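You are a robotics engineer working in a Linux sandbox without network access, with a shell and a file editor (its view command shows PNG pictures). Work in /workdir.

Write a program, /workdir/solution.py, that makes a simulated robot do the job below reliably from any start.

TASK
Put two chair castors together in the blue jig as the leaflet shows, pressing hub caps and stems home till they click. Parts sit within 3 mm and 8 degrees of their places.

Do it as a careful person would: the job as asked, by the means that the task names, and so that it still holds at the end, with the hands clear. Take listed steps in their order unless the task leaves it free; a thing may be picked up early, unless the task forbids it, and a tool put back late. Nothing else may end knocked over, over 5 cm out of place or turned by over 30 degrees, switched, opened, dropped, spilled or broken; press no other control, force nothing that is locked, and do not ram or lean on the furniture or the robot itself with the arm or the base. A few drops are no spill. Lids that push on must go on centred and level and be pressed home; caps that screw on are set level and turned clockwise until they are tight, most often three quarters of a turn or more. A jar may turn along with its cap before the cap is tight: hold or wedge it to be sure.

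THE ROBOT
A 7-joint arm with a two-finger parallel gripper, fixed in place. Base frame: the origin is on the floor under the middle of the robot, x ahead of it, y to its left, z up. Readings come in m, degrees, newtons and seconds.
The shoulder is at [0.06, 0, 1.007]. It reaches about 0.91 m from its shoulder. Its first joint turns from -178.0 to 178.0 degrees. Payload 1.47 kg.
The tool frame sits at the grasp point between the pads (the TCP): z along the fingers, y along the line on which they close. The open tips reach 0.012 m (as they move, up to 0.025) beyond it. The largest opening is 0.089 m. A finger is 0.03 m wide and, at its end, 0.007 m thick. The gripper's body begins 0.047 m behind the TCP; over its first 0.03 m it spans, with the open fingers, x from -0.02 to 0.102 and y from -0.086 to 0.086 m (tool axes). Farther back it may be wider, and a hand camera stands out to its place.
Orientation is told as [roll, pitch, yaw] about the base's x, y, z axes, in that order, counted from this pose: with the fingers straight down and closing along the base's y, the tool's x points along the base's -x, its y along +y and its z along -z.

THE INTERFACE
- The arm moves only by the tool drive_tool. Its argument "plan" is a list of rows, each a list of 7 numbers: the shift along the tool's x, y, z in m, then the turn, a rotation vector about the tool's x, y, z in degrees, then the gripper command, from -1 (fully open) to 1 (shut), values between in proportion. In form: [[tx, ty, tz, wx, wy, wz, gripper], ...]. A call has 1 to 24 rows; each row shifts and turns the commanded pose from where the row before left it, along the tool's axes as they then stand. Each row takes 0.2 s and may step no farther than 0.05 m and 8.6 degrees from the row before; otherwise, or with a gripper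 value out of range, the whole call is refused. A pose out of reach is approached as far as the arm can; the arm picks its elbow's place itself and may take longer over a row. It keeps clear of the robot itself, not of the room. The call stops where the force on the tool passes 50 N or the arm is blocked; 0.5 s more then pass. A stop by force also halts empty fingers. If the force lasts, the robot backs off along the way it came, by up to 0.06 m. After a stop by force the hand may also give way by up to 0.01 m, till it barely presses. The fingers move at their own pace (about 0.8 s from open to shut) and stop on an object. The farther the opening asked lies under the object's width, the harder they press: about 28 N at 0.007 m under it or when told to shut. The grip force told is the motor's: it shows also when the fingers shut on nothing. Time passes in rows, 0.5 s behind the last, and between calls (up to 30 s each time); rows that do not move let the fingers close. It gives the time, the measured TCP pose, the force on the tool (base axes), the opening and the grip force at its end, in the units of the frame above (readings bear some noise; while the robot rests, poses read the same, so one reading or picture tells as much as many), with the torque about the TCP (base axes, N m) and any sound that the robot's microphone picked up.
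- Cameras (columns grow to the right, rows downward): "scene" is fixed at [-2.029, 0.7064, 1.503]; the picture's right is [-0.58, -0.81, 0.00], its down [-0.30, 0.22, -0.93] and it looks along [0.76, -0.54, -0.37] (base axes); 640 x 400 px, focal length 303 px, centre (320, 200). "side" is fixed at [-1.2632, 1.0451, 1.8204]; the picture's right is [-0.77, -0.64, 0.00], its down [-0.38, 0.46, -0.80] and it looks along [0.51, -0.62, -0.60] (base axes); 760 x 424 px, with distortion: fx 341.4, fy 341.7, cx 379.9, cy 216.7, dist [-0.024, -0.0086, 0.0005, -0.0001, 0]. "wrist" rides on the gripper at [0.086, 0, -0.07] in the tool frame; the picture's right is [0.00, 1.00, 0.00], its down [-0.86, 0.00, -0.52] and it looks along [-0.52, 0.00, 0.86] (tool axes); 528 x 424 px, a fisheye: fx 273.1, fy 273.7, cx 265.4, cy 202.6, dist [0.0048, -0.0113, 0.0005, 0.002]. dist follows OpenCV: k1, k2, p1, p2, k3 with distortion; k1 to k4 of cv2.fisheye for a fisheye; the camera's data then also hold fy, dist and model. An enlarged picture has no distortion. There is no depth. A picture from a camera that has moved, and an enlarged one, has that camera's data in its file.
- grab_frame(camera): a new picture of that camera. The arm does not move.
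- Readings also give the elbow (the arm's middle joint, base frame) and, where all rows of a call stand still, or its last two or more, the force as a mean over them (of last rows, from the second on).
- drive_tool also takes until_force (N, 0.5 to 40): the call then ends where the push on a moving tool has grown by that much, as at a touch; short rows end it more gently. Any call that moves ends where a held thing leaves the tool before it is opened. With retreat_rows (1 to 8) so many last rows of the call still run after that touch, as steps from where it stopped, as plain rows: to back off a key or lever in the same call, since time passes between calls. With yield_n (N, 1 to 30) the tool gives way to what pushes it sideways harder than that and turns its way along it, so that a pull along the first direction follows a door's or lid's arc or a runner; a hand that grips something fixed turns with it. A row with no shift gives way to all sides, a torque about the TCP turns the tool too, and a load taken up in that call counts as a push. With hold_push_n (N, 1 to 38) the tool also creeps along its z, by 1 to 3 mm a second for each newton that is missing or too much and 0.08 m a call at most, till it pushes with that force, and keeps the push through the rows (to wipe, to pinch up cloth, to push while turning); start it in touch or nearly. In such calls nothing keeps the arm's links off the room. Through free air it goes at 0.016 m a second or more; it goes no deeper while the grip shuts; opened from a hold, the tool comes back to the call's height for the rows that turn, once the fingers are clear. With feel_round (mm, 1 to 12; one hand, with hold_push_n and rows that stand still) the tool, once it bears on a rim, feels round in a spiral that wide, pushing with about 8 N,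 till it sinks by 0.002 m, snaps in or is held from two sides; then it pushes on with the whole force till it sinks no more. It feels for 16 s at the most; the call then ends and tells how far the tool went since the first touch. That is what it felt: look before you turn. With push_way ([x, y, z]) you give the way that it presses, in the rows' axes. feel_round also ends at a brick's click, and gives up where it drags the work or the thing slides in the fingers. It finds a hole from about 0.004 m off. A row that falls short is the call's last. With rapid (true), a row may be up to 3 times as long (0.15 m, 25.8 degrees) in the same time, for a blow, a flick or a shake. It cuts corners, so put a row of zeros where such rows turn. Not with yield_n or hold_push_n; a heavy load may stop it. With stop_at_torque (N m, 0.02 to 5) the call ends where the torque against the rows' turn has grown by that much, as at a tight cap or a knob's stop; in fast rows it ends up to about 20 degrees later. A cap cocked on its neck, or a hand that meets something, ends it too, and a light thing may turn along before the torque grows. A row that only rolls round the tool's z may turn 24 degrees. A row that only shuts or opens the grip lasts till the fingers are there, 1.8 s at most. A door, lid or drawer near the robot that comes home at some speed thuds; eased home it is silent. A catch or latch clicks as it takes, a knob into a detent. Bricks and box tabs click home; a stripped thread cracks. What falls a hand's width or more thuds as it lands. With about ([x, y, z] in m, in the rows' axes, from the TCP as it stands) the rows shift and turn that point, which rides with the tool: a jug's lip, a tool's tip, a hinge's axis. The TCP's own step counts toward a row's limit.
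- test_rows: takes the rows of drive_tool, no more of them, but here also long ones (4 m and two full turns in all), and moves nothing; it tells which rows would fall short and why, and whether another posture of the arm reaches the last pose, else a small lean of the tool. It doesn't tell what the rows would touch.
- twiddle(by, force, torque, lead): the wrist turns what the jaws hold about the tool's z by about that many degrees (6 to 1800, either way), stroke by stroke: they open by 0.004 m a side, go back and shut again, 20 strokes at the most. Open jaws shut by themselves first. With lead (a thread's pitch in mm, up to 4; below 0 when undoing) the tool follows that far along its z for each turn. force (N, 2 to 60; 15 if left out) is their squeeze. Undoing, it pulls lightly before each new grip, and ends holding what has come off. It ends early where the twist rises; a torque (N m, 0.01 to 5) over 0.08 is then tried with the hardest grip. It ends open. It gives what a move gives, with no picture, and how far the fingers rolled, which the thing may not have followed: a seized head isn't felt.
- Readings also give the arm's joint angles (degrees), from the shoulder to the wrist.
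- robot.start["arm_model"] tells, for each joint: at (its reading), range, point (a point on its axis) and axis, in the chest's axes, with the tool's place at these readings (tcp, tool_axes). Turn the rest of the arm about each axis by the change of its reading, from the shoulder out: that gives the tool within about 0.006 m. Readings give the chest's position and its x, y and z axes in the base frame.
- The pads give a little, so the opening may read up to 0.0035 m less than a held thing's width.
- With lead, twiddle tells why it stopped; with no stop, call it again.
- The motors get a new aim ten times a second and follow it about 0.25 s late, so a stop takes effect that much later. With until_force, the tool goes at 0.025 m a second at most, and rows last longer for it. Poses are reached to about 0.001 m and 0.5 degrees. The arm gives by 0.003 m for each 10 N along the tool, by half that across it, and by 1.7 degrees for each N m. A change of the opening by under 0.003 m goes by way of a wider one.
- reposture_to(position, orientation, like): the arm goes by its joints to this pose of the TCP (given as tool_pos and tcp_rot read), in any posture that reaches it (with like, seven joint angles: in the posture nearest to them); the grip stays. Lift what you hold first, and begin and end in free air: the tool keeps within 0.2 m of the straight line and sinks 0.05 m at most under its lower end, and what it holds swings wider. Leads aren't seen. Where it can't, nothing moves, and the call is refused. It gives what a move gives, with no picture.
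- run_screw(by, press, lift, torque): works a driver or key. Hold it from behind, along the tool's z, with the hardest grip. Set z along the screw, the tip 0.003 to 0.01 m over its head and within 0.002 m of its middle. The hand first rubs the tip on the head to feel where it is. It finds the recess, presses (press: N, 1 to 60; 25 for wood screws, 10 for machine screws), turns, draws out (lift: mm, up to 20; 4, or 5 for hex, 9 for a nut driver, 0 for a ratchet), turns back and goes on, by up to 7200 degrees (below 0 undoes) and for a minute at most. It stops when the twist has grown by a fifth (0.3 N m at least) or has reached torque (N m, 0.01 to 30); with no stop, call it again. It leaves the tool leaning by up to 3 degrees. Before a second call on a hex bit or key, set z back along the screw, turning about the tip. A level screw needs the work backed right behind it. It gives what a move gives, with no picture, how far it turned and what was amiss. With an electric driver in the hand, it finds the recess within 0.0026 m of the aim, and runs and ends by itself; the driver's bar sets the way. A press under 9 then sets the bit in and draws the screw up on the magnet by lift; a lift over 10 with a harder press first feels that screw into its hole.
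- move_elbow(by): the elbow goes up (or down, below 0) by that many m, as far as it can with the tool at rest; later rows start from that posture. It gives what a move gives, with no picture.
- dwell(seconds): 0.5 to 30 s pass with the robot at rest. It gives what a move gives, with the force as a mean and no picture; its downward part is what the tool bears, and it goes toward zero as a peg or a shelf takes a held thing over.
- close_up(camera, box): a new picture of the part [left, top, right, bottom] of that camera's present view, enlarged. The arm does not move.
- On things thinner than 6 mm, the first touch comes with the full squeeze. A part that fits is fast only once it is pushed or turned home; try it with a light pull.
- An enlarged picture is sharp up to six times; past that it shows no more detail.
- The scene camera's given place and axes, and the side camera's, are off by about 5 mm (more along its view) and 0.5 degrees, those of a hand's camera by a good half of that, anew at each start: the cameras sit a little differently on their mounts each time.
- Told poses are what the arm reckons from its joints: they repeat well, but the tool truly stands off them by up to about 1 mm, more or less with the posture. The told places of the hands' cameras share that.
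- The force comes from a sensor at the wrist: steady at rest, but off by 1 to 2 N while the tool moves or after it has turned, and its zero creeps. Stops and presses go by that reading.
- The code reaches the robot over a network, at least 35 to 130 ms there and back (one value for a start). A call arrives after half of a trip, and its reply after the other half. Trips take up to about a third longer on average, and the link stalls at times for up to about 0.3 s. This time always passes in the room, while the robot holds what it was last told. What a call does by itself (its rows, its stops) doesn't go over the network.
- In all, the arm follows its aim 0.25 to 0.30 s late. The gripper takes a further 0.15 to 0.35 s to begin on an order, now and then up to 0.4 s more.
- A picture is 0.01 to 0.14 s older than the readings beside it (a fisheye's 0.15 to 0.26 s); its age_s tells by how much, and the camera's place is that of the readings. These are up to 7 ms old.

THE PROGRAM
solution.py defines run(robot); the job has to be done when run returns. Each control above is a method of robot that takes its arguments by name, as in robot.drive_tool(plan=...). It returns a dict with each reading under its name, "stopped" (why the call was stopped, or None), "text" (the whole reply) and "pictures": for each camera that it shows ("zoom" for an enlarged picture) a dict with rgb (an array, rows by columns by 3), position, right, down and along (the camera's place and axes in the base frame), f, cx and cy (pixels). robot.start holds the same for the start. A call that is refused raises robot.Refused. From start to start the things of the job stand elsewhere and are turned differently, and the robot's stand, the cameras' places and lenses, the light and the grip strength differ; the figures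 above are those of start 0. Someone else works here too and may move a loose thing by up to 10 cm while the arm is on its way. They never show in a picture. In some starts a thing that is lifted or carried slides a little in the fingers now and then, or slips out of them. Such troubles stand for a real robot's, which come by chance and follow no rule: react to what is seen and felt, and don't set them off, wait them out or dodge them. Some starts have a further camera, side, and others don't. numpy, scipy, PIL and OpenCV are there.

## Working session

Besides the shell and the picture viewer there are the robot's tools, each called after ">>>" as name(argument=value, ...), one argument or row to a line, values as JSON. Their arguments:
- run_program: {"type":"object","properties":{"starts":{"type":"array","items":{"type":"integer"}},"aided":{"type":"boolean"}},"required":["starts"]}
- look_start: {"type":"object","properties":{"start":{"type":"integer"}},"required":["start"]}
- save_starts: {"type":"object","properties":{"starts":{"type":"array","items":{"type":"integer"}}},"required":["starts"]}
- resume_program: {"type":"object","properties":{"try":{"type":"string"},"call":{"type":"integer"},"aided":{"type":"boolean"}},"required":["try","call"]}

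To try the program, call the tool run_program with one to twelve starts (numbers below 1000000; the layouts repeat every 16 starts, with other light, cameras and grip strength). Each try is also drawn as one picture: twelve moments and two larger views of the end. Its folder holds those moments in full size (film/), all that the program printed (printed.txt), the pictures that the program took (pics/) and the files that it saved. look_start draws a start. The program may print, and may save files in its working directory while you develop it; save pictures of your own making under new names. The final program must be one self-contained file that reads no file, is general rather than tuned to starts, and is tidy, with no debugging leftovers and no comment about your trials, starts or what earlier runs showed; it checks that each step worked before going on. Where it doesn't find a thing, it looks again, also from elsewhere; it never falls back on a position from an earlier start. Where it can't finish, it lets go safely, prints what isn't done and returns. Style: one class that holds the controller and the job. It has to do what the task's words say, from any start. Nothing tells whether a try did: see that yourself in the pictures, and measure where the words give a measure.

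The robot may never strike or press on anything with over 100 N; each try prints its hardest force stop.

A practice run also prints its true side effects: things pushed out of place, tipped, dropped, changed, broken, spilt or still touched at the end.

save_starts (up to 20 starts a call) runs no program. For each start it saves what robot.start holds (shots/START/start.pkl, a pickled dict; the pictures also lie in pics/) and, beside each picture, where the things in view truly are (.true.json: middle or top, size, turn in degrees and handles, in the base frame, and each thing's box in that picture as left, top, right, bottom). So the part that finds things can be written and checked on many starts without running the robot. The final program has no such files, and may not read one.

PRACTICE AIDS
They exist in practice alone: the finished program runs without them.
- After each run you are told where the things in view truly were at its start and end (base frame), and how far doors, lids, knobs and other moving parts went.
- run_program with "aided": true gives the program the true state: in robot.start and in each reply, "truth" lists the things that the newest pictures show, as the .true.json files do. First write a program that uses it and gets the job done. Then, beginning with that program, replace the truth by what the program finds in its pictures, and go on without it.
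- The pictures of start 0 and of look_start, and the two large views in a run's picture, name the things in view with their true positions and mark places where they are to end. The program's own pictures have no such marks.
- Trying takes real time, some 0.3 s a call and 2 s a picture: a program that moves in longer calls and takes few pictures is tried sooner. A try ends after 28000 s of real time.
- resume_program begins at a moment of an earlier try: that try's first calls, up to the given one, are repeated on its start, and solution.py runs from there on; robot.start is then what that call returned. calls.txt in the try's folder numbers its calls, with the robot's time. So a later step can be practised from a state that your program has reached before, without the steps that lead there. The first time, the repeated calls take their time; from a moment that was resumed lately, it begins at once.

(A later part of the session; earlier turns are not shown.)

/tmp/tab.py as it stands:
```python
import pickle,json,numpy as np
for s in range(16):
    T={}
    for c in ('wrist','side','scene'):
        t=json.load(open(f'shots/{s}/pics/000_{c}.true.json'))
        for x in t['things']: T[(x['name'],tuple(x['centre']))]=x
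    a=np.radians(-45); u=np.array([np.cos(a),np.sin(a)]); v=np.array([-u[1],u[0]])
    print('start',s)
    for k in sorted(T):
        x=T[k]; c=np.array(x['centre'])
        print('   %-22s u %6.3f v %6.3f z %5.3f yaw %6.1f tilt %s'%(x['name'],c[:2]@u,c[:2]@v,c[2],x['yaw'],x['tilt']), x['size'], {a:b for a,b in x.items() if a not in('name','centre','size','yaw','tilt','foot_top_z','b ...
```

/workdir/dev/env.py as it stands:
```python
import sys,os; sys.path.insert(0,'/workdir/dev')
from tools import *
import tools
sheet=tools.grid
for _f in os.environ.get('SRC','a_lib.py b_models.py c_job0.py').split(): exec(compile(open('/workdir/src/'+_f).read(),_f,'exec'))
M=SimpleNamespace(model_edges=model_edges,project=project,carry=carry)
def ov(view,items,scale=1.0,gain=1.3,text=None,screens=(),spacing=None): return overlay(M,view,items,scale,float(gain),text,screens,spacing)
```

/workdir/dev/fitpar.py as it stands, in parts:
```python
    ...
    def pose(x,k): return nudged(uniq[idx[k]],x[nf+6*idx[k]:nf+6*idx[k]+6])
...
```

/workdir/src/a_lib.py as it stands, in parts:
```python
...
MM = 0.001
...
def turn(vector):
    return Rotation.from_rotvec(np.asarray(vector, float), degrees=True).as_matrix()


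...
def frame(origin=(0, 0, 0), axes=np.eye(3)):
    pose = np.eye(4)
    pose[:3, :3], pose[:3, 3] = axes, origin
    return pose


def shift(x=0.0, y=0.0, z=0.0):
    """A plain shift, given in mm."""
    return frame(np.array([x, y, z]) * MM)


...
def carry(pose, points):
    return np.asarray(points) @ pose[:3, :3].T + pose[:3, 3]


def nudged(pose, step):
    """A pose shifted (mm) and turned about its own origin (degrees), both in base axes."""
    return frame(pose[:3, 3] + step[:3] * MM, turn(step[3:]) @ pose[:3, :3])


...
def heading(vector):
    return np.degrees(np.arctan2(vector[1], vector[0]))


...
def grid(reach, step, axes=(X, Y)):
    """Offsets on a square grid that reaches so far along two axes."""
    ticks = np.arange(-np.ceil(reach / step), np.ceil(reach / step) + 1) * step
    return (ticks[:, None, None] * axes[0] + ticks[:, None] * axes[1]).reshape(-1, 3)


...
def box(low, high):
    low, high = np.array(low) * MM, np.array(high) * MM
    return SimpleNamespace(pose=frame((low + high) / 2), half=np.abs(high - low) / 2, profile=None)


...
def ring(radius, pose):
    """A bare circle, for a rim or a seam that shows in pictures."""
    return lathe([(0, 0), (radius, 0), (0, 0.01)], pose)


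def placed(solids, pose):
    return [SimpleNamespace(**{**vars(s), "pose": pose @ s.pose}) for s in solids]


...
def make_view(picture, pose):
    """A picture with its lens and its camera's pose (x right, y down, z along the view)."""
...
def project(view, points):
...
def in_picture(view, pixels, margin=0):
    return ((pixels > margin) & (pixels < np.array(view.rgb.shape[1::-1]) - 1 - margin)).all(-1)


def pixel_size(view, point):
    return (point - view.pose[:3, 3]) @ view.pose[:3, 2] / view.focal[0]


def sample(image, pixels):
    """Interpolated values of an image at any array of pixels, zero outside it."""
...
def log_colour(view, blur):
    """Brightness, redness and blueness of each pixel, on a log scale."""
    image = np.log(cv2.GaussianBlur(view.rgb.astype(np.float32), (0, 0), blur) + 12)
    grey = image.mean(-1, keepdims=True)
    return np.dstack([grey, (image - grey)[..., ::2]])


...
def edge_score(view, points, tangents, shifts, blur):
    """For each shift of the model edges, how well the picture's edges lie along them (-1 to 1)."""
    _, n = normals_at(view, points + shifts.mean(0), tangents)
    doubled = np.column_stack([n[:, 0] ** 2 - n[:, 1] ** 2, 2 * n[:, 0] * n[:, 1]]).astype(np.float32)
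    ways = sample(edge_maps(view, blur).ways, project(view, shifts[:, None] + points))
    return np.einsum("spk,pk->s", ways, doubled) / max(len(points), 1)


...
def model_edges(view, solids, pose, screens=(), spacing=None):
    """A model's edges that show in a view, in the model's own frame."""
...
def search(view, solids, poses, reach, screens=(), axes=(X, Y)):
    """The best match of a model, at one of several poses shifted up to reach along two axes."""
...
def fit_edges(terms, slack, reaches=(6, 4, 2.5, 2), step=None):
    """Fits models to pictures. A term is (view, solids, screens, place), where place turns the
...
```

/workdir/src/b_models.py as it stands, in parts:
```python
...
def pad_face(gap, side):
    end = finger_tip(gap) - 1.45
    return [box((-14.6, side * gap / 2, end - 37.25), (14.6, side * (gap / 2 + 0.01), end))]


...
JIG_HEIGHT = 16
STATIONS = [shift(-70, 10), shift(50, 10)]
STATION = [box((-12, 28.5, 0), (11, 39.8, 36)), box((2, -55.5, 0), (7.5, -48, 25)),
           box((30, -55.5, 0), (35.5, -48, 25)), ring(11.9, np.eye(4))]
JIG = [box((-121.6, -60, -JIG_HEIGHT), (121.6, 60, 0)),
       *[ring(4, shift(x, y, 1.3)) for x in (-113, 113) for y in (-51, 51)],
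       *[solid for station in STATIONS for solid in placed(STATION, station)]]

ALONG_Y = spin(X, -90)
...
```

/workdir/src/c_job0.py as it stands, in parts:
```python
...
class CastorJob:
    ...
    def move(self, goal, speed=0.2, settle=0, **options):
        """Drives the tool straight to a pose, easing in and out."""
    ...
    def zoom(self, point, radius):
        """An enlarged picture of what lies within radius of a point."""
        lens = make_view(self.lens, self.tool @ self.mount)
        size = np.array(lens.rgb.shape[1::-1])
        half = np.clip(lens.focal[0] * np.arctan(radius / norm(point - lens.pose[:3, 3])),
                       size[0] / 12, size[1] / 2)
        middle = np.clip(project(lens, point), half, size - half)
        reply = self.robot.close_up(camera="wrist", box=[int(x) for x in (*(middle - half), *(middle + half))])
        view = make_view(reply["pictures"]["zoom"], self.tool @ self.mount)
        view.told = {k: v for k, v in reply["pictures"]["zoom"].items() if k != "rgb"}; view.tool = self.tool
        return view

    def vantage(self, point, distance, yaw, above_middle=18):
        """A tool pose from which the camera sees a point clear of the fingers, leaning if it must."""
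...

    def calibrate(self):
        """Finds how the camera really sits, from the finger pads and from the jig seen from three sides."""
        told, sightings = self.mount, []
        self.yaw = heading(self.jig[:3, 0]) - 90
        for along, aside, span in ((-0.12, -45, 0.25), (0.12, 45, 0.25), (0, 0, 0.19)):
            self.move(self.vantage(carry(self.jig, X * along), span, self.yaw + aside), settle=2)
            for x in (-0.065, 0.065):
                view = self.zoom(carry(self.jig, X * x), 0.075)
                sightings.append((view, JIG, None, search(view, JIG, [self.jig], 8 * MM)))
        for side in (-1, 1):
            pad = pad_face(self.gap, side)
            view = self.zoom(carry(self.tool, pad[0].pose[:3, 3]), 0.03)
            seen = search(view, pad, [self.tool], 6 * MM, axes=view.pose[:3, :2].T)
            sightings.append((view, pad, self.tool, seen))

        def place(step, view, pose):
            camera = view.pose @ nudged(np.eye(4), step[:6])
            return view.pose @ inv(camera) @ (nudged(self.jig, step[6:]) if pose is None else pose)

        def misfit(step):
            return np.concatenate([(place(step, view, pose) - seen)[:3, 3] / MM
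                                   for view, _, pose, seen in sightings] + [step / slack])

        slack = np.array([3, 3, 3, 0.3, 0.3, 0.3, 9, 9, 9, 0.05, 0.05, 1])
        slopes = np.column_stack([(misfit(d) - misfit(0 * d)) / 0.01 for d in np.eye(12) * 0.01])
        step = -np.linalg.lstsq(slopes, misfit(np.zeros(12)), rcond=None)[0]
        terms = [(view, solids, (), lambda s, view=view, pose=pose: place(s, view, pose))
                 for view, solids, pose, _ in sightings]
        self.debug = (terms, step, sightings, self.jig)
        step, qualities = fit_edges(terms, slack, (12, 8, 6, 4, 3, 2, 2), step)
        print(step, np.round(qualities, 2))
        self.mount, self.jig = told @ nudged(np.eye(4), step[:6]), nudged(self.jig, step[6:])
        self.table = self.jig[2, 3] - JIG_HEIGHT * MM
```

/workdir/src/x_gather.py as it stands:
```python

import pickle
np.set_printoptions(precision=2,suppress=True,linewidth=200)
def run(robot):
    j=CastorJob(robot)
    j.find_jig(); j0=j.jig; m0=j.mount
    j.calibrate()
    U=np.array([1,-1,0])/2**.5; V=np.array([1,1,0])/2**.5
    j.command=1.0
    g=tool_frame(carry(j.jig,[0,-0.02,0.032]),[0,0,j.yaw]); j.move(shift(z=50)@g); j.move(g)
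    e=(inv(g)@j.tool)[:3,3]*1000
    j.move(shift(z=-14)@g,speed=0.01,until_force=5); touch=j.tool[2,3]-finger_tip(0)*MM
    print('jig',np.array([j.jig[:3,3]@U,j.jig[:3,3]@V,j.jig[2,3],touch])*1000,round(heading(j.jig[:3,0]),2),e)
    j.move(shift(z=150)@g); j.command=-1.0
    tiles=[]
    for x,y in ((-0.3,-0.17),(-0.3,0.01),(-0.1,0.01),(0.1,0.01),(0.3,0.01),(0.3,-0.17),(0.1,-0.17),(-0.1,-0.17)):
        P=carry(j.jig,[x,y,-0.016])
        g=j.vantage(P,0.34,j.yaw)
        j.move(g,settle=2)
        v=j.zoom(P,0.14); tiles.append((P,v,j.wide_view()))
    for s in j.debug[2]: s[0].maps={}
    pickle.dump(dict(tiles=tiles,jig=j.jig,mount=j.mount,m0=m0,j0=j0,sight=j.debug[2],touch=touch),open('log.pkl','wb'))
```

View /workdir/start0/pics/000_wrist.png

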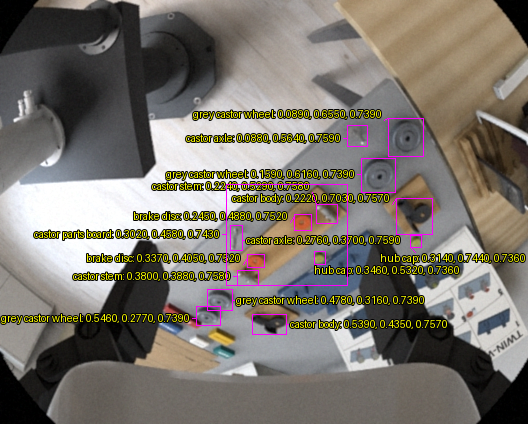

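```bash
cd /workdir; python /tmp/tab.py | cut -c1-130 | sed -n 1,42p; cat > /tmp/s.py <<'E'
exec(open('/workdir/dev/env.py').read())
d=pickle.load(open('runs/010_start0/log.pkl','rb'))
T=d['tiles']
print(T[0][1].rgb.shape,T[0][1].focal, pixel_size(T[0][1],T[0][0]))
order=[1,2,3,4,0,7,6,5]
sheet([np.ascontiguousarray(T[k][1].rgb[::-1,::-1]) for k in order],4,size=480)
E
python /tmp/s.py
```

```text
start 0
   brake disc             u -0.172 v  0.518 z 0.752 yaw  -42.0 tilt 0 [0.03, 0.03, 0.005] {}
   brake disc             u -0.048 v  0.525 z 0.752 yaw  -42.0 tilt 0 [0.03, 0.03, 0.005] {}
   castor axle            u -0.337 v  0.461 z 0.759 yaw -103.0 tilt 0 [0.022, 0.022, 0.058] {}
   castor axle            u -0.066 v  0.457 z 0.759 yaw  -28.0 tilt 0 [0.022, 0.022, 0.058] {}
   castor body            u -0.340 v  0.654 z 0.757 yaw  -45.0 tilt 90 [0.053, 0.027, 0.079] {}
   castor body            u  0.074 v  0.689 z 0.757 yaw  -42.0 tilt 90 [0.053, 0.027, 0.079] {}
   castor parts board     u -0.110 v  0.537 z 0.743 yaw  -42.0 tilt 0 [0.25, 0.08, 0.027] {}
   castor stem            u -0.216 v  0.532 z 0.758 yaw  -42.0 tilt 90 [0.016, 0.016, 0.046] {}
   castor stem            u -0.006 v  0.543 z 0.758 yaw  -42.0 tilt 90 [0.016, 0.016, 0.046] {}
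   grey castor wheel      u -0.400 v  0.526 z 0.739 yaw  135.0 tilt 0 [0.055, 0.055, 0.018] {}
   grey castor wheel      u -0.323 v  0.548 z 0.739 yaw  -40.0 tilt 0 [0.055, 0.055, 0.018] {}
   grey castor wheel      u  0.115 v  0.561 z 0.739 yaw  136.0 tilt 0 [0.055, 0.055, 0.018] {}
   grey castor wheel      u  0.190 v  0.582 z 0.739 yaw   48.0 tilt 0 [0.055, 0.055, 0.018] {}
   hub cap                u -0.304 v  0.748 z 0.736 yaw -144.0 tilt 0 [0.022, 0.022, 0.012] {}
   hub cap                u -0.132 v  0.621 z 0.736 yaw   38.0 tilt 0 [0.022, 0.022, 0.012] {}
start 1
   body rest              u  0.217 v  0.551 z 0.745 yaw  -46.0 tilt 0 [0.09, 0.106, 0.03] {}
   brake disc             u -0.082 v  0.417 z 0.752 yaw  -45.0 tilt 0 [0.03, 0.03, 0.005] {}
   brake disc             u  0.042 v  0.417 z 0.752 yaw  -45.0 tilt 0 [0.03, 0.03, 0.005] {}
   castor axle            u -0.267 v  0.365 z 0.759 yaw   55.0 tilt 0 [0.022, 0.022, 0.058] {}
   castor axle            u -0.128 v  0.501 z 0.759 yaw   57.0 tilt 0 [0.022, 0.022, 0.058] {}
   castor body            u -0.262 v  0.662 z 0.757 yaw  -51.0 tilt 90 [0.053, 0.027, 0.079] {}
   castor body            u  0.218 v  0.544 z 0.757 yaw  -46.0 tilt 90 [0.053, 0.027, 0.079] {}
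   castor parts board     u -0.020 v  0.433 z 0.743 yaw  -45.0 tilt 0 [0.25, 0.08, 0.027] {}
   castor stem            u -0.125 v  0.433 z 0.758 yaw  -45.0 tilt 90 [0.016, 0.016, 0.046] {}
   castor stem            u  0.085 v  0.433 z 0.758 yaw  -45.0 tilt 90 [0.016, 0.016, 0.046] {}
   grey castor wheel      u -0.200 v  0.374 z 0.739 yaw   16.0 tilt 0 [0.055, 0.055, 0.018] {}
   grey castor wheel      u -0.279 v  0.526 z 0.739 yaw   83.0 tilt 0 [0.055, 0.055, 0.018] {}
   grey castor wheel      u  0.170 v  0.388 z 0.739 yaw -132.0 tilt 0 [0.055, 0.055, 0.018] {}
   grey castor wheel      u  0.255 v  0.425 z 0.739 yaw  -94.0 tilt 0 [0.055, 0.055, 0.018] {}
   hub cap                u  0.079 v  0.369 z 0.736 yaw   81.0 tilt 0 [0.022, 0.022, 0.012] {}
   hub cap                u  0.149 v  0.450 z 0.736 yaw -125.0 tilt 0 [0.022, 0.022, 0.012] {}
start 2
   body rest              u  0.021 v  0.641 z 0.745 yaw  -43.0 tilt 0 [0.09, 0.106, 0.03] {}
   brake disc             u -0.235 v  0.406 z 0.752 yaw  -42.0 tilt 0 [0.03, 0.03, 0.005] {}
   brake disc             u -0.111 v  0.414 z 0.752 yaw  -42.0 tilt 0 [0.03, 0.03, 0.005] {}
   castor axle            u -0.337 v  0.664 z 0.759 yaw   75.0 tilt 0 [0.022, 0.022, 0.058] {}
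   castor axle            u -0.158 v  0.503 z 0.759 yaw  -60.0 tilt 0 [0.022, 0.022, 0.058] {}
   castor body            u -0.388 v  0.540 z 0.757 yaw  -18.0 tilt 90 [0.053, 0.027, 0.079] {}
   castor body            u  0.021 v  0.635 z 0.757 yaw  -43.0 tilt 90 [0.053, 0.027, 0.079] {}
   castor parts board     u -0.174 v  0.426 z 0.743 yaw  -42.0 tilt 0 [0.25, 0.08, 0.027] {}
(528, 528, 3) [520.8 520.8] 0.000620089744858163
```

View /tmp/a.png

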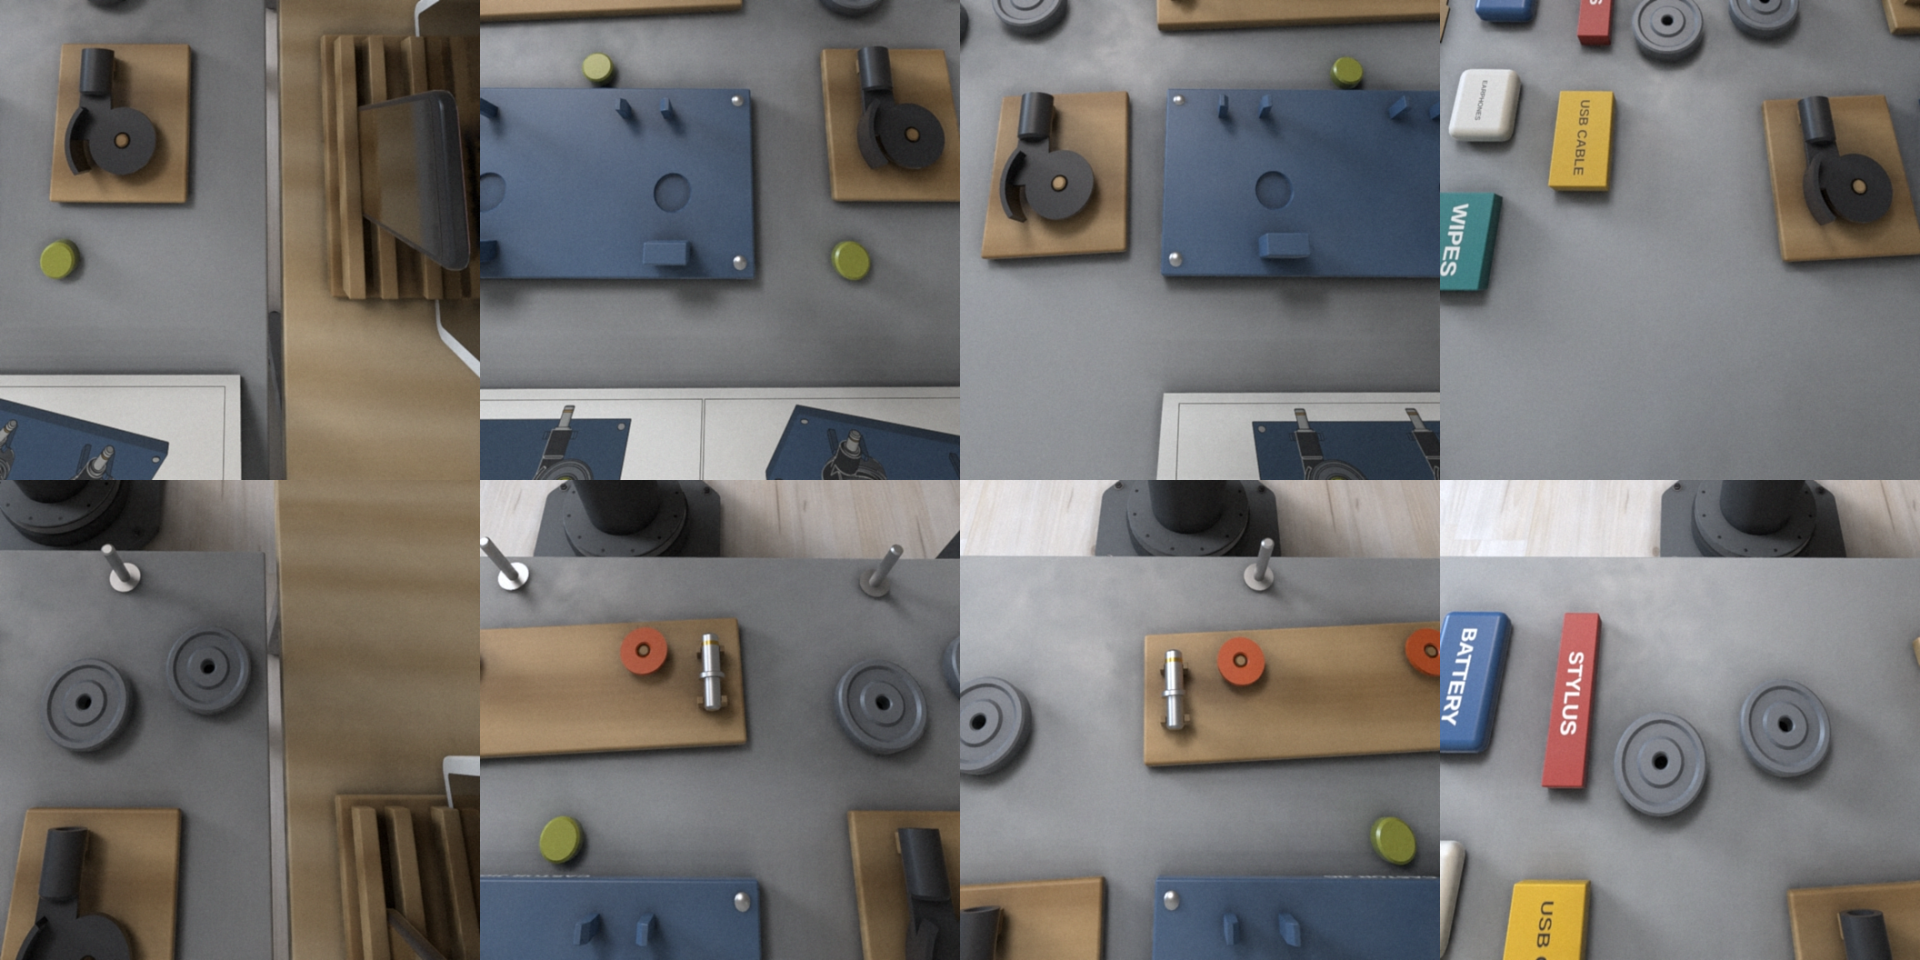

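```bash
cd /workdir/src; python - <<'E'
s=open('c_job0.py').read()
i=s.index('    def calibrate(self):')
s=s[:i]+'''    def calibrate(self):
        """Finds how the camera really sits, from the finger pads and from the jig seen from three sides."""
        self.yaw = heading(self.jig[:3, 0]) - 90
        views = []
        for along, aside, span in ((-0.12, -45, 0.25), (0.12, 45, 0.25), (0, 0, 0.19)):
            self.move(self.vantage(carry(self.jig, X * along), span, self.yaw + aside), settle=2)
            views += [self.zoom(carry(self.jig, X * x), 0.075) for x in (-0.065, 0.065)]

        def term(view, solids, pose=None):
            """The first six unknowns move the camera on its mount, the last six move the jig."""
            def place(step):
                camera = view.pose @ nudged(np.eye(4), step[:6])
                return view.pose @ inv(camera) @ (nudged(self.jig, step[6:]) if pose is None else pose)
            return view, solids, (), place

        shifts = (grid(6 * MM, 0.4 * MM)[:, None] + np.arange(-6, 6.1, 0.4)[:, None] * Z * MM).reshape(-1, 3)
        pads, scores = [], 0
        for pad in (pad_face(self.gap, side) for side in (-1, 1)):
            view = self.zoom(carry(self.tool, pad[0].pose[:3, 3]), 0.03)
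            points, tangents = model_edges(view, pad, self.tool, spacing=4 * MM)
            scores += edge_score(view, carry(self.tool, points), tangents @ self.tool[:3, :3].T, shifts, 2.0)
            pads.append(term(view, pad, self.tool))
        slack = [3, 3, 3, 0.3, 0.3, 0.3, 9, 9, 9, 0.05, 0.05, 1]
        step = np.r_[-shifts[scores.argmax()] @ view.pose[:3, :3] / MM, np.zeros(9)]
        step, _ = fit_edges(pads, slack, (6, 4, 3, 2), step)
        marks = [term(view, MARKS) for view in views]
        step[6:9] = np.median([(search(view, MARKS, [place(step)], 8 * MM) - place(step))[:3, 3]
                               for view, _, _, place in marks], axis=0) / MM
        step, qualities = fit_edges(pads + marks, slack, (10, 8, 6, 4, 3, 2, 2), step)
        print(step, np.round(qualities, 2))
        self.mount, jig = self.mount @ nudged(np.eye(4), step[:6]), nudged(self.jig, step[6:])
        for view in views:
            view.pose = view.pose @ nudged(np.eye(4), step[:6])
        step, _ = fit_edges([(view, MARKS, (), lambda s: nudged(jig, s)) for view in views[-2:]],
                            [1, 1, 1, 0, 0, 0.1], (3, 2, 2))
        self.jig = nudged(jig, step)
        self.table = self.jig[2, 3] - JIG_HEIGHT * MM
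'''
s=s.replace('''        view = make_view(reply["pictures"]["zoom"], self.tool @ self.mount)
        view.told = {k: v for k, v in reply["pictures"]["zoom"].items() if k != "rgb"}; view.tool = self.tool
        return view
''','''        return make_view(reply["pictures"]["zoom"], self.tool @ self.mount)
''')
open('c_job0.py','w').write(s)
s=open('b_models.py').read()
s=s.replace('''JIG = [box((-121.6, -60, -JIG_HEIGHT), (121.6, 60, 0)),
       *[ring(4, shift(x, y, 1.3)) for x in (-113, 113) for y in (-51, 51)],
       *[solid for station in STATIONS for solid in placed(STATION, station)]]
''','''MARKS = [*[ring(4, shift(x, y, 1.3)) for x in (-113, 113) for y in (-51, 51)],
         *[solid for station in STATIONS for solid in placed(STATION, station)]]
JIG = [box((-121.6, -60, -JIG_HEIGHT), (121.6, 60, 0)), *MARKS]
''')
open('b_models.py','w').write(s)
s=open('x_gather.py').read()
s=s.replace("    for s in j.debug[2]: s[0].maps={}\n","").replace("sight=j.debug[2],","")
open('x_gather.py','w').write(s)
E
cat a_lib.py b_models.py c_job0.py x_gather.py > ../solution.py; python -c "import ast;ast.parse(open('/workdir/solution.py').read())"
```

```text
(no output)
```

>>> run_program(
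  starts=[8,9,10,11,12,13,14,15],
)

```text
start 8: the program ran to its end; ended at 44 s after 43 calls; force stops 0; side effects: none; picture: runs/011_start8/film.png
truly, at the start (base frame, m): castor axle middle [0.295, 0.566, 0.759], turned -55.0 degrees; grey castor wheel middle [0.203, 0.622, 0.739], turned -13.0 degrees; grey castor wheel middle [0.105, 0.657, 0.739], turned 63.0 degrees; castor body middle [0.307, 0.69, 0.757], turned -37.0 degrees; brake disc middle [0.272, 0.459, 0.752], turned -45.0 degrees; castor axle middle [0.38, 0.48, 0.759], turned -13.0 degrees; grey castor wheel middle [0.461, 0.286, 0.739], turned -141.0 degrees; grey castor wheel middle [0.537, 0.215, 0.739], turned 32.0 degrees; castor body middle [0.586, 0.378, 0.757], turned -55.0 degrees; brake disc middle [0.36, 0.371, 0.752], turned -45.0 degrees; hub cap middle [0.198, 0.527, 0.736], turned 169.0 degrees; castor stem middle [0.253, 0.501, 0.758], turned -45.0 degrees; hub cap middle [0.41, 0.412, 0.742], turned -34.0 degrees; castor stem middle [0.402, 0.352, 0.758], turned -45.0 degrees; stylus box middle [0.594, 0.174, 0.738], turned -45.0 degrees; castor parts board middle [0.327, 0.426, 0.743], turned -45.0 degrees
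truly, at the end (base frame, m): castor axle middle [0.295, 0.566, 0.759], turned -55.0 degrees; grey castor wheel middle [0.203, 0.622, 0.739], turned -13.0 degrees; grey castor wheel middle [0.105, 0.657, 0.739], turned 63.0 degrees; castor body middle [0.307, 0.69, 0.757], turned -37.0 degrees; brake disc middle [0.272, 0.459, 0.752], turned -45.0 degrees; castor axle middle [0.38, 0.48, 0.759], turned -13.0 degrees; grey castor wheel middle [0.461, 0.286, 0.739], turned -141.0 degrees; grey castor wheel middle [0.537, 0.215, 0.739], turned 32.0 degrees; castor body middle [0.586, 0.378, 0.757], turned -55.0 degrees; brake disc middle [0.36, 0.371, 0.752], turned -45.0 degrees; hub cap middle [0.198, 0.527, 0.736], turned 169.0 degrees; castor stem middle [0.253, 0.501, 0.758], turned -45.0 degrees; hub cap middle [0.41, 0.412, 0.742], turned -34.0 degrees; castor stem middle [0.402, 0.352, 0.758], turned -45.0 degrees; castor parts board middle [0.327, 0.426, 0.743], turned -45.0 degrees; body rest middle [0.309, 0.695, 0.745], turned -37.0 degrees
[ 0.7  -2.45 -5.4   0.23 -0.22 -0.2   3.13  5.29  3.52 -0.   -0.    0.04] [0.9  0.81 0.77 0.7  0.69 0.76 0.76 0.69]
jig [-69.93 698.12 746.48 746.44] -45.0 [ 0.7  -0.21 -0.02]

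start 9: the program ran to its end; ended at 46 s after 43 calls; force stops 0; side effects: none; picture: runs/011_start9/film.png
truly, at the start (base frame, m): castor axle middle [0.052, 0.608, 0.759], turned 125.0 degrees; grey castor wheel middle [0.117, 0.571, 0.739], turned -35.0 degrees; grey castor wheel middle [0.028, 0.538, 0.739], turned -61.0 degrees; castor body middle [0.183, 0.675, 0.757], turned -34.0 degrees; brake disc middle [0.166, 0.424, 0.752], turned -45.0 degrees; castor axle middle [0.262, 0.264, 0.759], turned 127.0 degrees; grey castor wheel middle [0.37, 0.293, 0.739], turned -41.0 degrees; grey castor wheel middle [0.45, 0.234, 0.739], turned 133.0 degrees; castor body middle [0.498, 0.374, 0.757], turned -66.0 degrees; brake disc middle [0.254, 0.336, 0.752], turned -45.0 degrees; hub cap middle [0.192, 0.518, 0.736], turned -180.0 degrees; castor stem middle [0.147, 0.465, 0.758], turned -45.0 degrees; hub cap middle [0.354, 0.183, 0.736], turned 177.0 degrees; castor stem middle [0.296, 0.317, 0.758], turned -45.0 degrees; stylus box middle [0.488, 0.139, 0.738], turned -45.0 degrees; battery middle [0.532, 0.08, 0.739], turned -45.0 degrees
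truly, at the end (base frame, m): castor axle middle [0.052, 0.608, 0.759], turned 125.0 degrees; grey castor wheel middle [0.117, 0.571, 0.739], turned -35.0 degrees; grey castor wheel middle [0.028, 0.538, 0.739], turned -61.0 degrees; castor body middle [0.183, 0.675, 0.757], turned -34.0 degrees; brake disc middle [0.166, 0.424, 0.752], turned -45.0 degrees; castor axle middle [0.262, 0.264, 0.759], turned 127.0 degrees; grey castor wheel middle [0.37, 0.293, 0.739], turned -41.0 degrees; grey castor wheel middle [0.45, 0.234, 0.739], turned 133.0 degrees; castor body middle [0.498, 0.374, 0.757], turned -66.0 degrees; brake disc middle [0.254, 0.336, 0.752], turned -45.0 degrees; hub cap middle [0.192, 0.518, 0.736], turned -180.0 degrees; castor stem middle [0.147, 0.465, 0.758], turned -45.0 degrees; hub cap middle [0.354, 0.183, 0.736], turned 177.0 degrees; castor stem middle [0.296, 0.317, 0.758], turned -45.0 degrees; castor parts board middle [0.221, 0.391, 0.743], turned -45.0 degrees; body rest middle [0.186, 0.68, 0.745], turned -34.0 degrees
[ 0.16 -0.45  3.59  0.19 -0.15 -0.03 -1.    0.67 -3.82  0.   -0.    0.05] [0.9  0.81 0.7  0.68 0.74 0.8  0.64 0.65]
jig [-119.61  597.91  746.02  745.94] -45.05 [ 0.08 -1.01  0.22]

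start 10: the program ran to its end; ended at 46 s after 43 calls; force stops 0; side effects: none; picture: runs/011_start10/film.png
truly, at the start (base frame, m): castor axle middle [0.185, 0.696, 0.759], turned 106.0 degrees; grey castor wheel middle [0.124, 0.476, 0.739], turned -24.0 degrees; grey castor wheel middle [0.134, 0.593, 0.739], turned -18.0 degrees; castor body middle [0.28, 0.675, 0.757], turned -44.0 degrees; brake disc middle [0.237, 0.424, 0.752], turned -45.0 degrees; castor axle middle [0.334, 0.231, 0.759], turned -76.0 degrees; grey castor wheel middle [0.442, 0.29, 0.739], turned -133.0 degrees; grey castor wheel middle [0.5, 0.242, 0.739], turned 54.0 degrees; castor body middle [0.561, 0.371, 0.757], turned -56.0 degrees; brake disc middle [0.325, 0.336, 0.752], turned -45.0 degrees; hub cap middle [0.206, 0.616, 0.736], turned 55.0 degrees; castor stem middle [0.218, 0.465, 0.758], turned -45.0 degrees; hub cap middle [0.206, 0.384, 0.736], turned 57.0 degrees; castor stem middle [0.366, 0.317, 0.758], turned -45.0 degrees; castor parts board middle [0.292, 0.391, 0.743], turned -45.0 degrees; body rest middle [0.283, 0.679, 0.745], turned -44.0 degrees
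truly, at the end (base frame, m): castor axle middle [0.185, 0.696, 0.759], turned 106.0 degrees; grey castor wheel middle [0.124, 0.476, 0.739], turned -24.0 degrees; grey castor wheel middle [0.134, 0.593, 0.739], turned -18.0 degrees; castor body middle [0.28, 0.675, 0.757], turned -44.0 degrees; brake disc middle [0.237, 0.424, 0.752], turned -45.0 degrees; castor axle middle [0.334, 0.231, 0.759], turned -76.0 degrees; grey castor wheel middle [0.442, 0.29, 0.739], turned -133.0 degrees; grey castor wheel middle [0.5, 0.242, 0.739], turned 54.0 degrees; castor body middle [0.561, 0.371, 0.757], turned -56.0 degrees; brake disc middle [0.325, 0.336, 0.752], turned -45.0 degrees; hub cap middle [0.206, 0.616, 0.736], turned 55.0 degrees; castor stem middle [0.218, 0.465, 0.758], turned -45.0 degrees; hub cap middle [0.206, 0.384, 0.736], turned 57.0 degrees; castor stem middle [0.366, 0.317, 0.758], turned -45.0 degrees; castor parts board middle [0.292, 0.391, 0.743], turned -45.0 degrees; body rest middle [0.283, 0.679, 0.745], turned -44.0 degrees
[-2.31 -1.95 -3.35  0.21  0.04  0.06  1.85  3.9   2.02 -0.    0.    0.01] [0.9  0.7  0.76 0.64 0.69 0.74 0.66 0.64]
jig [-69.8  647.86 746.45 746.24] -45.02 [ 0.33  0.65 -0.05]

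start 11: the program ran to its end; ended at 46 s after 43 calls; force stops 0; side effects: none; picture: runs/011_start11/film.png
truly, at the start (base frame, m): castor axle middle [0.252, 0.701, 0.759], turned -82.0 degrees; grey castor wheel middle [0.057, 0.543, 0.739], turned -44.0 degrees; grey castor wheel middle [0.006, 0.631, 0.739], turned -39.0 degrees; castor body middle [0.149, 0.666, 0.757], turned -53.0 degrees; brake disc middle [0.112, 0.439, 0.752], turned -46.0 degrees; castor axle middle [0.303, 0.255, 0.759], turned -120.0 degrees; grey castor wheel middle [0.395, 0.348, 0.739], turned 51.0 degrees; grey castor wheel middle [0.405, 0.219, 0.739], turned 124.0 degrees; castor body middle [0.48, 0.406, 0.757], turned -47.0 degrees; brake disc middle [0.198, 0.35, 0.752], turned -46.0 degrees; hub cap middle [0.305, 0.39, 0.736], turned 88.0 degrees; castor stem middle [0.093, 0.481, 0.758], turned -46.0 degrees; castor stem middle [0.24, 0.33, 0.758], turned -46.0 degrees; phone middle [0.023, 0.803, 0.812], turned 45.0 degrees; castor parts board middle [0.167, 0.405, 0.743], turned -46.0 degrees; display tablet middle [-0.01, 0.836, 0.811], turned 45.0 degrees
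truly, at the end (base frame, m): castor axle middle [0.252, 0.701, 0.759], turned -82.0 degrees; grey castor wheel middle [0.057, 0.543, 0.739], turned -44.0 degrees; grey castor wheel middle [0.006, 0.631, 0.739], turned -39.0 degrees; castor body middle [0.149, 0.666, 0.757], turned -53.0 degrees; brake disc middle [0.112, 0.439, 0.752], turned -46.0 degrees; castor axle middle [0.303, 0.255, 0.759], turned -120.0 degrees; grey castor wheel middle [0.395, 0.348, 0.739], turned 51.0 degrees; grey castor wheel middle [0.405, 0.219, 0.739], turned 124.0 degrees; castor body middle [0.48, 0.406, 0.757], turned -47.0 degrees; brake disc middle [0.198, 0.35, 0.752], turned -46.0 degrees; hub cap middle [0.305, 0.39, 0.736], turned 88.0 degrees; castor stem middle [0.093, 0.481, 0.758], turned -46.0 degrees; hub cap middle [0.334, 0.187, 0.736], turned -123.0 degrees; castor stem middle [0.24, 0.33, 0.758], turned -46.0 degrees; castor parts board middle [0.167, 0.405, 0.743], turned -46.0 degrees; body rest middle [0.153, 0.669, 0.745], turned -53.0 degrees
[-2.5  -2.57 -2.98  0.31 -0.23 -0.09 -0.02  6.21  1.14  0.    0.   -0.01] [0.86 0.72 0.71 0.65 0.72 0.72 0.79 0.69]
jig [-169.65  598.29  746.36  746.14] -45.07 [-0.09 -0.1  -0.74]

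start 12: the program ran to its end; ended at 48 s after 43 calls; force stops 0; side effects: none; picture: runs/011_start12/film.png
truly, at the start (base frame, m): castor axle middle [0.372, 0.412, 0.759], turned -48.0 degrees; grey castor wheel middle [0.147, 0.505, 0.739], turned -33.0 degrees; grey castor wheel middle [0.094, 0.584, 0.739], turned -64.0 degrees; castor body middle [0.245, 0.674, 0.757], turned -28.0 degrees; brake disc middle [0.231, 0.422, 0.752], turned -46.0 degrees; castor axle middle [0.584, 0.424, 0.759], turned -117.0 degrees; grey castor wheel middle [0.381, 0.237, 0.739], turned 45.0 degrees; grey castor wheel middle [0.493, 0.22, 0.739], turned 116.0 degrees; castor body middle [0.535, 0.348, 0.757], turned -45.0 degrees; brake disc middle [0.317, 0.333, 0.752], turned -46.0 degrees; hub cap middle [0.425, 0.28, 0.736], turned 172.0 degrees; castor stem middle [0.212, 0.464, 0.758], turned -46.0 degrees; hub cap middle [0.207, 0.556, 0.736], turned 97.0 degrees; castor stem middle [0.358, 0.313, 0.758], turned -46.0 degrees; phone middle [0.129, 0.767, 0.812], turned 45.0 degrees; display tablet middle [0.096, 0.801, 0.811], turned 45.0 degrees
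truly, at the end (base frame, m): castor axle middle [0.372, 0.412, 0.759], turned -48.0 degrees; grey castor wheel middle [0.147, 0.505, 0.739], turned -33.0 degrees; grey castor wheel middle [0.094, 0.584, 0.739], turned -64.0 degrees; castor body middle [0.245, 0.674, 0.757], turned -28.0 degrees; brake disc middle [0.231, 0.422, 0.752], turned -46.0 degrees; castor axle middle [0.584, 0.424, 0.759], turned -117.0 degrees; grey castor wheel middle [0.381, 0.237, 0.739], turned 45.0 degrees; grey castor wheel middle [0.493, 0.22, 0.739], turned 116.0 degrees; castor body middle [0.535, 0.348, 0.757], turned -45.0 degrees; brake disc middle [0.317, 0.333, 0.752], turned -46.0 degrees; hub cap middle [0.425, 0.28, 0.736], turned 172.0 degrees; castor stem middle [0.212, 0.464, 0.758], turned -46.0 degrees; hub cap middle [0.207, 0.556, 0.736], turned 97.0 degrees; castor stem middle [0.358, 0.313, 0.758], turned -46.0 degrees; castor parts board middle [0.285, 0.389, 0.743], turned -46.0 degrees; body rest middle [0.247, 0.679, 0.745], turned -28.0 degrees
[-0.02  2.65 -1.14  0.15  0.04  0.07 -1.27 -1.44  2.34  0.   -0.   -0.03] [0.91 0.81 0.71 0.72 0.66 0.78 0.56 0.68]
jig [-70.53 648.41 746.65 746.44] -44.86 [ 0.36 -0.79  0.85]

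start 13: the program ran to its end; ended at 45 s after 43 calls; force stops 0; side effects: none; picture: runs/011_start13/film.png
truly, at the start (base frame, m): castor axle middle [0.13, 0.564, 0.759], turned -62.0 degrees; grey castor wheel middle [0.154, 0.503, 0.739], turned -38.0 degrees; grey castor wheel middle [0.048, 0.524, 0.739], turned 153.0 degrees; castor body middle [0.204, 0.617, 0.757], turned -68.0 degrees; brake disc middle [0.202, 0.388, 0.752], turned -45.0 degrees; castor axle middle [0.24, 0.484, 0.759], turned 100.0 degrees; grey castor wheel middle [0.466, 0.135, 0.739], turned 23.0 degrees; grey castor wheel middle [0.581, 0.264, 0.739], turned -105.0 degrees; castor body middle [0.428, 0.252, 0.757], turned -38.0 degrees; brake disc middle [0.289, 0.301, 0.752], turned -45.0 degrees; hub cap middle [0.286, 0.447, 0.736], turned 161.0 degrees; castor stem middle [0.182, 0.43, 0.758], turned -45.0 degrees; hub cap middle [0.212, 0.313, 0.736], turned 26.0 degrees; castor stem middle [0.331, 0.281, 0.758], turned -45.0 degrees; castor parts board middle [0.257, 0.356, 0.743], turned -45.0 degrees; body rest middle [0.209, 0.62, 0.745], turned -68.0 degrees
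truly, at the end (base frame, m): castor axle middle [0.13, 0.564, 0.759], turned -62.0 degrees; grey castor wheel middle [0.154, 0.503, 0.739], turned -38.0 degrees; grey castor wheel middle [0.048, 0.524, 0.739], turned 153.0 degrees; castor body middle [0.204, 0.617, 0.757], turned -68.0 degrees; brake disc middle [0.202, 0.388, 0.752], turned -45.0 degrees; castor axle middle [0.24, 0.484, 0.759], turned 100.0 degrees; grey castor wheel middle [0.466, 0.135, 0.739], turned 23.0 degrees; grey castor wheel middle [0.581, 0.264, 0.739], turned -105.0 degrees; castor body middle [0.428, 0.252, 0.757], turned -38.0 degrees; brake disc middle [0.289, 0.301, 0.752], turned -45.0 degrees; hub cap middle [0.286, 0.447, 0.736], turned 161.0 degrees; castor stem middle [0.182, 0.43, 0.758], turned -45.0 degrees; hub cap middle [0.212, 0.313, 0.736], turned 26.0 degrees; castor stem middle [0.331, 0.281, 0.758], turned -45.0 degrees; castor parts board middle [0.257, 0.356, 0.743], turned -45.0 degrees; body rest middle [0.209, 0.62, 0.745], turned -68.0 degrees
[ 1.93 -1.17  5.21  0.07 -0.06 -0.01 -0.15 -2.03 -5.   -0.    0.    0.08] [0.9  0.81 0.74 0.69 0.76 0.82 0.63 0.73]
jig [-69.55 598.13 746.53 746.44] -45.03 [-0.42  0.54  0.03]

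start 14: the program ran to its end; ended at 45 s after 44 calls; force stops 0; side effects: none; picture: runs/011_start14/film.png
truly, at the start (base frame, m): castor axle middle [0.25, 0.383, 0.759], turned -56.0 degrees; grey castor wheel middle [0.068, 0.553, 0.739], turned -49.0 degrees; grey castor wheel middle [-0.042, 0.54, 0.739], turned -146.0 degrees; castor body middle [0.12, 0.656, 0.757], turned -24.0 degrees; brake disc middle [0.095, 0.424, 0.752], turned -45.0 degrees; castor axle middle [0.163, 0.485, 0.759], turned -155.0 degrees; grey castor wheel middle [0.301, 0.283, 0.739], turned 97.0 degrees; grey castor wheel middle [0.378, 0.197, 0.739], turned 143.0 degrees; castor body middle [0.423, 0.322, 0.757], turned -53.0 degrees; brake disc middle [0.183, 0.336, 0.752], turned -45.0 degrees; castor stem middle [0.076, 0.465, 0.758], turned -45.0 degrees; hub cap middle [0.448, 0.44, 0.736], turned 93.0 degrees; castor stem middle [0.225, 0.317, 0.758], turned -45.0 degrees; body rest middle [0.427, 0.326, 0.745], turned -53.0 degrees; cable box middle [0.509, 0.231, 0.739], turned -45.0 degrees; stylus box middle [0.417, 0.139, 0.738], turned -45.0 degrees
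truly, at the end (base frame, m): castor axle middle [0.25, 0.383, 0.759], turned -56.0 degrees; grey castor wheel middle [0.068, 0.553, 0.739], turned -49.0 degrees; grey castor wheel middle [-0.042, 0.54, 0.739], turned -146.0 degrees; castor body middle [0.12, 0.656, 0.757], turned -24.0 degrees; brake disc middle [0.095, 0.424, 0.752], turned -45.0 degrees; castor axle middle [0.163, 0.485, 0.759], turned -155.0 degrees; grey castor wheel middle [0.301, 0.283, 0.739], turned 97.0 degrees; grey castor wheel middle [0.378, 0.197, 0.739], turned 143.0 degrees; castor body middle [0.423, 0.322, 0.757], turned -53.0 degrees; brake disc middle [0.183, 0.336, 0.752], turned -45.0 degrees; hub cap middle [0.075, 0.374, 0.736], turned 51.0 degrees; castor stem middle [0.076, 0.465, 0.758], turned -45.0 degrees; hub cap middle [0.448, 0.44, 0.736], turned 93.0 degrees; castor stem middle [0.225, 0.317, 0.758], turned -45.0 degrees; castor parts board middle [0.151, 0.391, 0.743], turned -45.0 degrees; body rest middle [0.122, 0.661, 0.745], turned -24.0 degrees
[ 2.34  0.66  3.44  0.12 -0.21 -0.04 -0.98 -1.61 -2.28 -0.    0.   -0.03] [0.88 0.79 0.63 0.66 0.71 0.75 0.71 0.76]
jig [-169.65  547.23  746.02  746.04] -44.93 [-0.16 -0.51 -1.08]

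start 15: the program ran to its end; ended at 47 s after 43 calls; force stops 0; side effects: none; picture: runs/011_start15/film.png
truly, at the start (base frame, m): castor axle middle [0.45, 0.397, 0.759], turned -156.0 degrees; grey castor wheel middle [0.15, 0.562, 0.739], turned -54.0 degrees; grey castor wheel middle [0.104, 0.631, 0.739], turned 125.0 degrees; castor body middle [0.231, 0.717, 0.757], turned -54.0 degrees; brake disc middle [0.237, 0.494, 0.752], turned -45.0 degrees; castor axle middle [0.274, 0.389, 0.759], turned -176.0 degrees; grey castor wheel middle [0.434, 0.319, 0.739], turned -61.0 degrees; grey castor wheel middle [0.521, 0.264, 0.739], turned -17.0 degrees; castor body middle [0.541, 0.414, 0.757], turned -44.0 degrees; brake disc middle [0.325, 0.407, 0.752], turned -45.0 degrees; hub cap middle [0.291, 0.465, 0.748], turned -28.0 degrees; castor stem middle [0.218, 0.536, 0.758], turned -45.0 degrees; hub cap middle [0.268, 0.592, 0.736], turned -146.0 degrees; castor stem middle [0.366, 0.387, 0.758], turned -45.0 degrees; castor parts board middle [0.292, 0.462, 0.743], turned -45.0 degrees
truly, at the end (base frame, m): castor axle middle [0.45, 0.397, 0.759], turned -156.0 degrees; grey castor wheel middle [0.15, 0.562, 0.739], turned -54.0 degrees; grey castor wheel middle [0.104, 0.631, 0.739], turned 125.0 degrees; castor body middle [0.231, 0.717, 0.757], turned -54.0 degrees; brake disc middle [0.237, 0.494, 0.752], turned -45.0 degrees; castor axle middle [0.274, 0.389, 0.759], turned -176.0 degrees; grey castor wheel middle [0.434, 0.319, 0.739], turned -61.0 degrees; grey castor wheel middle [0.521, 0.264, 0.739], turned -17.0 degrees; castor body middle [0.541, 0.414, 0.757], turned -44.0 degrees; brake disc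 middle [0.325, 0.407, 0.752], turned -45.0 degrees; hub cap middle [0.291, 0.465, 0.748], turned -28.0 degrees; castor stem middle [0.218, 0.536, 0.758], turned -45.0 degrees; hub cap middle [0.268, 0.592, 0.736], turned -146.0 degrees; castor stem middle [0.366, 0.387, 0.758], turned -45.0 degrees; castor parts board middle [0.292, 0.462, 0.743], turned -45.0 degrees; body rest middle [0.235, 0.721, 0.745], turned -54.0 degrees
[ 0.66  2.28 -0.24  0.04  0.29  0.21  0.7  -3.9   1.62  0.    0.   -0.01] [0.89 0.76 0.76 0.66 0.65 0.72 0.66 0.62]
jig [-119.94  698.18  746.57  746.64] -44.99 [0.64 0.29 0.27]
```

```bash
cd /workdir; cat > dev/data.py <<'E'
KN={'castor axle':'axle','grey castor wheel':'wheel','castor body':'body','brake disc':'disc','hub cap':'cap','castor stem':'stem'}
def truth(s):
    T={}
    for k in (s,s%16,s%16+16):
      for c in ('wrist','side','scene'):
        p=f'/workdir/shots/{k}/pics/000_{c}.true.json'
        if os.path.exists(p):
            for x in json.load(open(p))['things']: T[(x['name'],tuple(np.round(x['centre'],3)))]=x
    out=[]
    for x in T.values():
        c=np.array(x['centre'])
        if x['name'] not in KN: continue
        k=KN[x['name']]
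        P=frame(c,turn(Z*x['yaw']))
        P=P@{'axle':shift(z=-29),'wheel':shift(z=-9),'body':shift(-5.5,18.5,-4.5),'disc':shift(z=-2.5),'cap':shift(z=-6),'stem':shift(0,5,0)@ALONG_Y}[k]
        if not any(k==k2 and norm(P[:3,3]-P2[:3,3])<0.005 for k2,P2,_ in out): out.append((k,P,x['tilt']))
    return out
def gathered(s):
    d=pickle.load(open(glob.glob(f'/workdir/runs/01[01]_start{s}/log.pkl')[0],'rb'))
    if s<8 or s==19: d['jig'][2,3]+=0.0012
    return d
STARTS=[0,1,2,19,4,5,6,7,8,9,10,11,12,13,14,15]
E
cat > /tmp/s.py <<'E'
exec(open('/workdir/dev/env.py').read()); exec(open('/workdir/dev/data.py').read())
top={'axle':(8,0,4),'wheel':(17,0,16),'body':(-13,0,6),'disc':(10,0,5),'cap':(0,0,12),'stem':(0,-5,8)}
R={k:[] for k in top}; R['wood']=[]; R['jig']=[];R['table']=[]
ims=[]
for s in STARTS:
    d=gathered(s); T=truth(s); assert len(T)==14,(s,len(T))
    for P,v,w in d['tiles']:
        c=log_colour(v,1.5)
        ref=np.median(log_colour(w,1)[-30:,200:330].reshape(-1,3),0)
        c2=c.reshape(-1,3); g=np.median(c2,0)
        R['table'].append(np.r_[g,ref])
        for k,pose,t in T:
            px=project(v,carry(pose,np.array(top[k])*MM))
            if in_picture(v,px,5): R[k].append(sample(c,px[None])[0])
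            if k=='disc':
                px=project(v,carry(pose,np.array([0,35,-8])*MM))
                if in_picture(v,px,5): R['wood'].append(sample(c,px[None])[0])
        px=project(v,carry(d['jig'],[0,0,0]))
        if in_picture(v,px,5): R['jig'].append(sample(c,px[None])[0])
    ims.append(np.ascontiguousarray(d['tiles'][7][1].rgb))
for k,a in R.items(): print(k,len(a)); print(np.percentile(a,[0,5,50,95,100],axis=0).T)
sheet(ims,6,size=320)
E
python /tmp/s.py
```

```text
axle 74
[[ 4.39  4.52  4.83  5.52  5.58]
 [-0.07 -0.05  0.04  0.08  0.11]
 [-0.1  -0.09 -0.04  0.06  0.08]]
wheel 126
[[ 4.31  4.44  4.71  5.01  5.1 ]
 [-0.09 -0.08  0.02  0.05  0.06]
 [-0.05 -0.04 -0.01  0.09  0.1 ]]
body 68
[[ 3.8   3.89  4.16  4.59  4.76]
 [-0.07 -0.06  0.04  0.07  0.08]
 [-0.07 -0.07 -0.03  0.06  0.09]]
disc 48
[[ 4.32  4.38  4.66  4.77  4.86]
 [ 0.44  0.46  0.63  0.75  0.76]
 [-0.72 -0.69 -0.54 -0.36 -0.35]]
cap 75
[[ 4.38  4.47  4.79  5.14  5.19]
 [ 0.07  0.13  0.23  0.29  0.3 ]
 [-0.55 -0.53 -0.46 -0.26 -0.2 ]]
stem 32
[[ 4.82  4.94  5.25  5.44  5.48]
 [-0.06 -0.04  0.03  0.06  0.08]
 [-0.07 -0.07 -0.04  0.03  0.06]]
wood 32
[[ 4.66  4.73  4.81  4.95  4.99]
 [ 0.15  0.16  0.25  0.29  0.29]
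 [-0.34 -0.32 -0.28 -0.2  -0.18]]
jig 32
[[ 4.39  4.39  4.62  4.79  4.83]
 [-0.28 -0.23 -0.15 -0.07 -0.07]
 [ 0.07  0.08  0.15  0.23  0.28]]
table 128
[[ 4.53  4.69  4.86  5.07  5.14]
 [-0.07 -0.04  0.04  0.09  0.14]
 [-0.15 -0.09 -0.04  0.04  0.07]
 [ 4.78  4.86  5.02  5.27  5.36]
 [-0.05 -0.05  0.05  0.09  0.09]
 [-0.1  -0.1  -0.05  0.04  0.05]]
```

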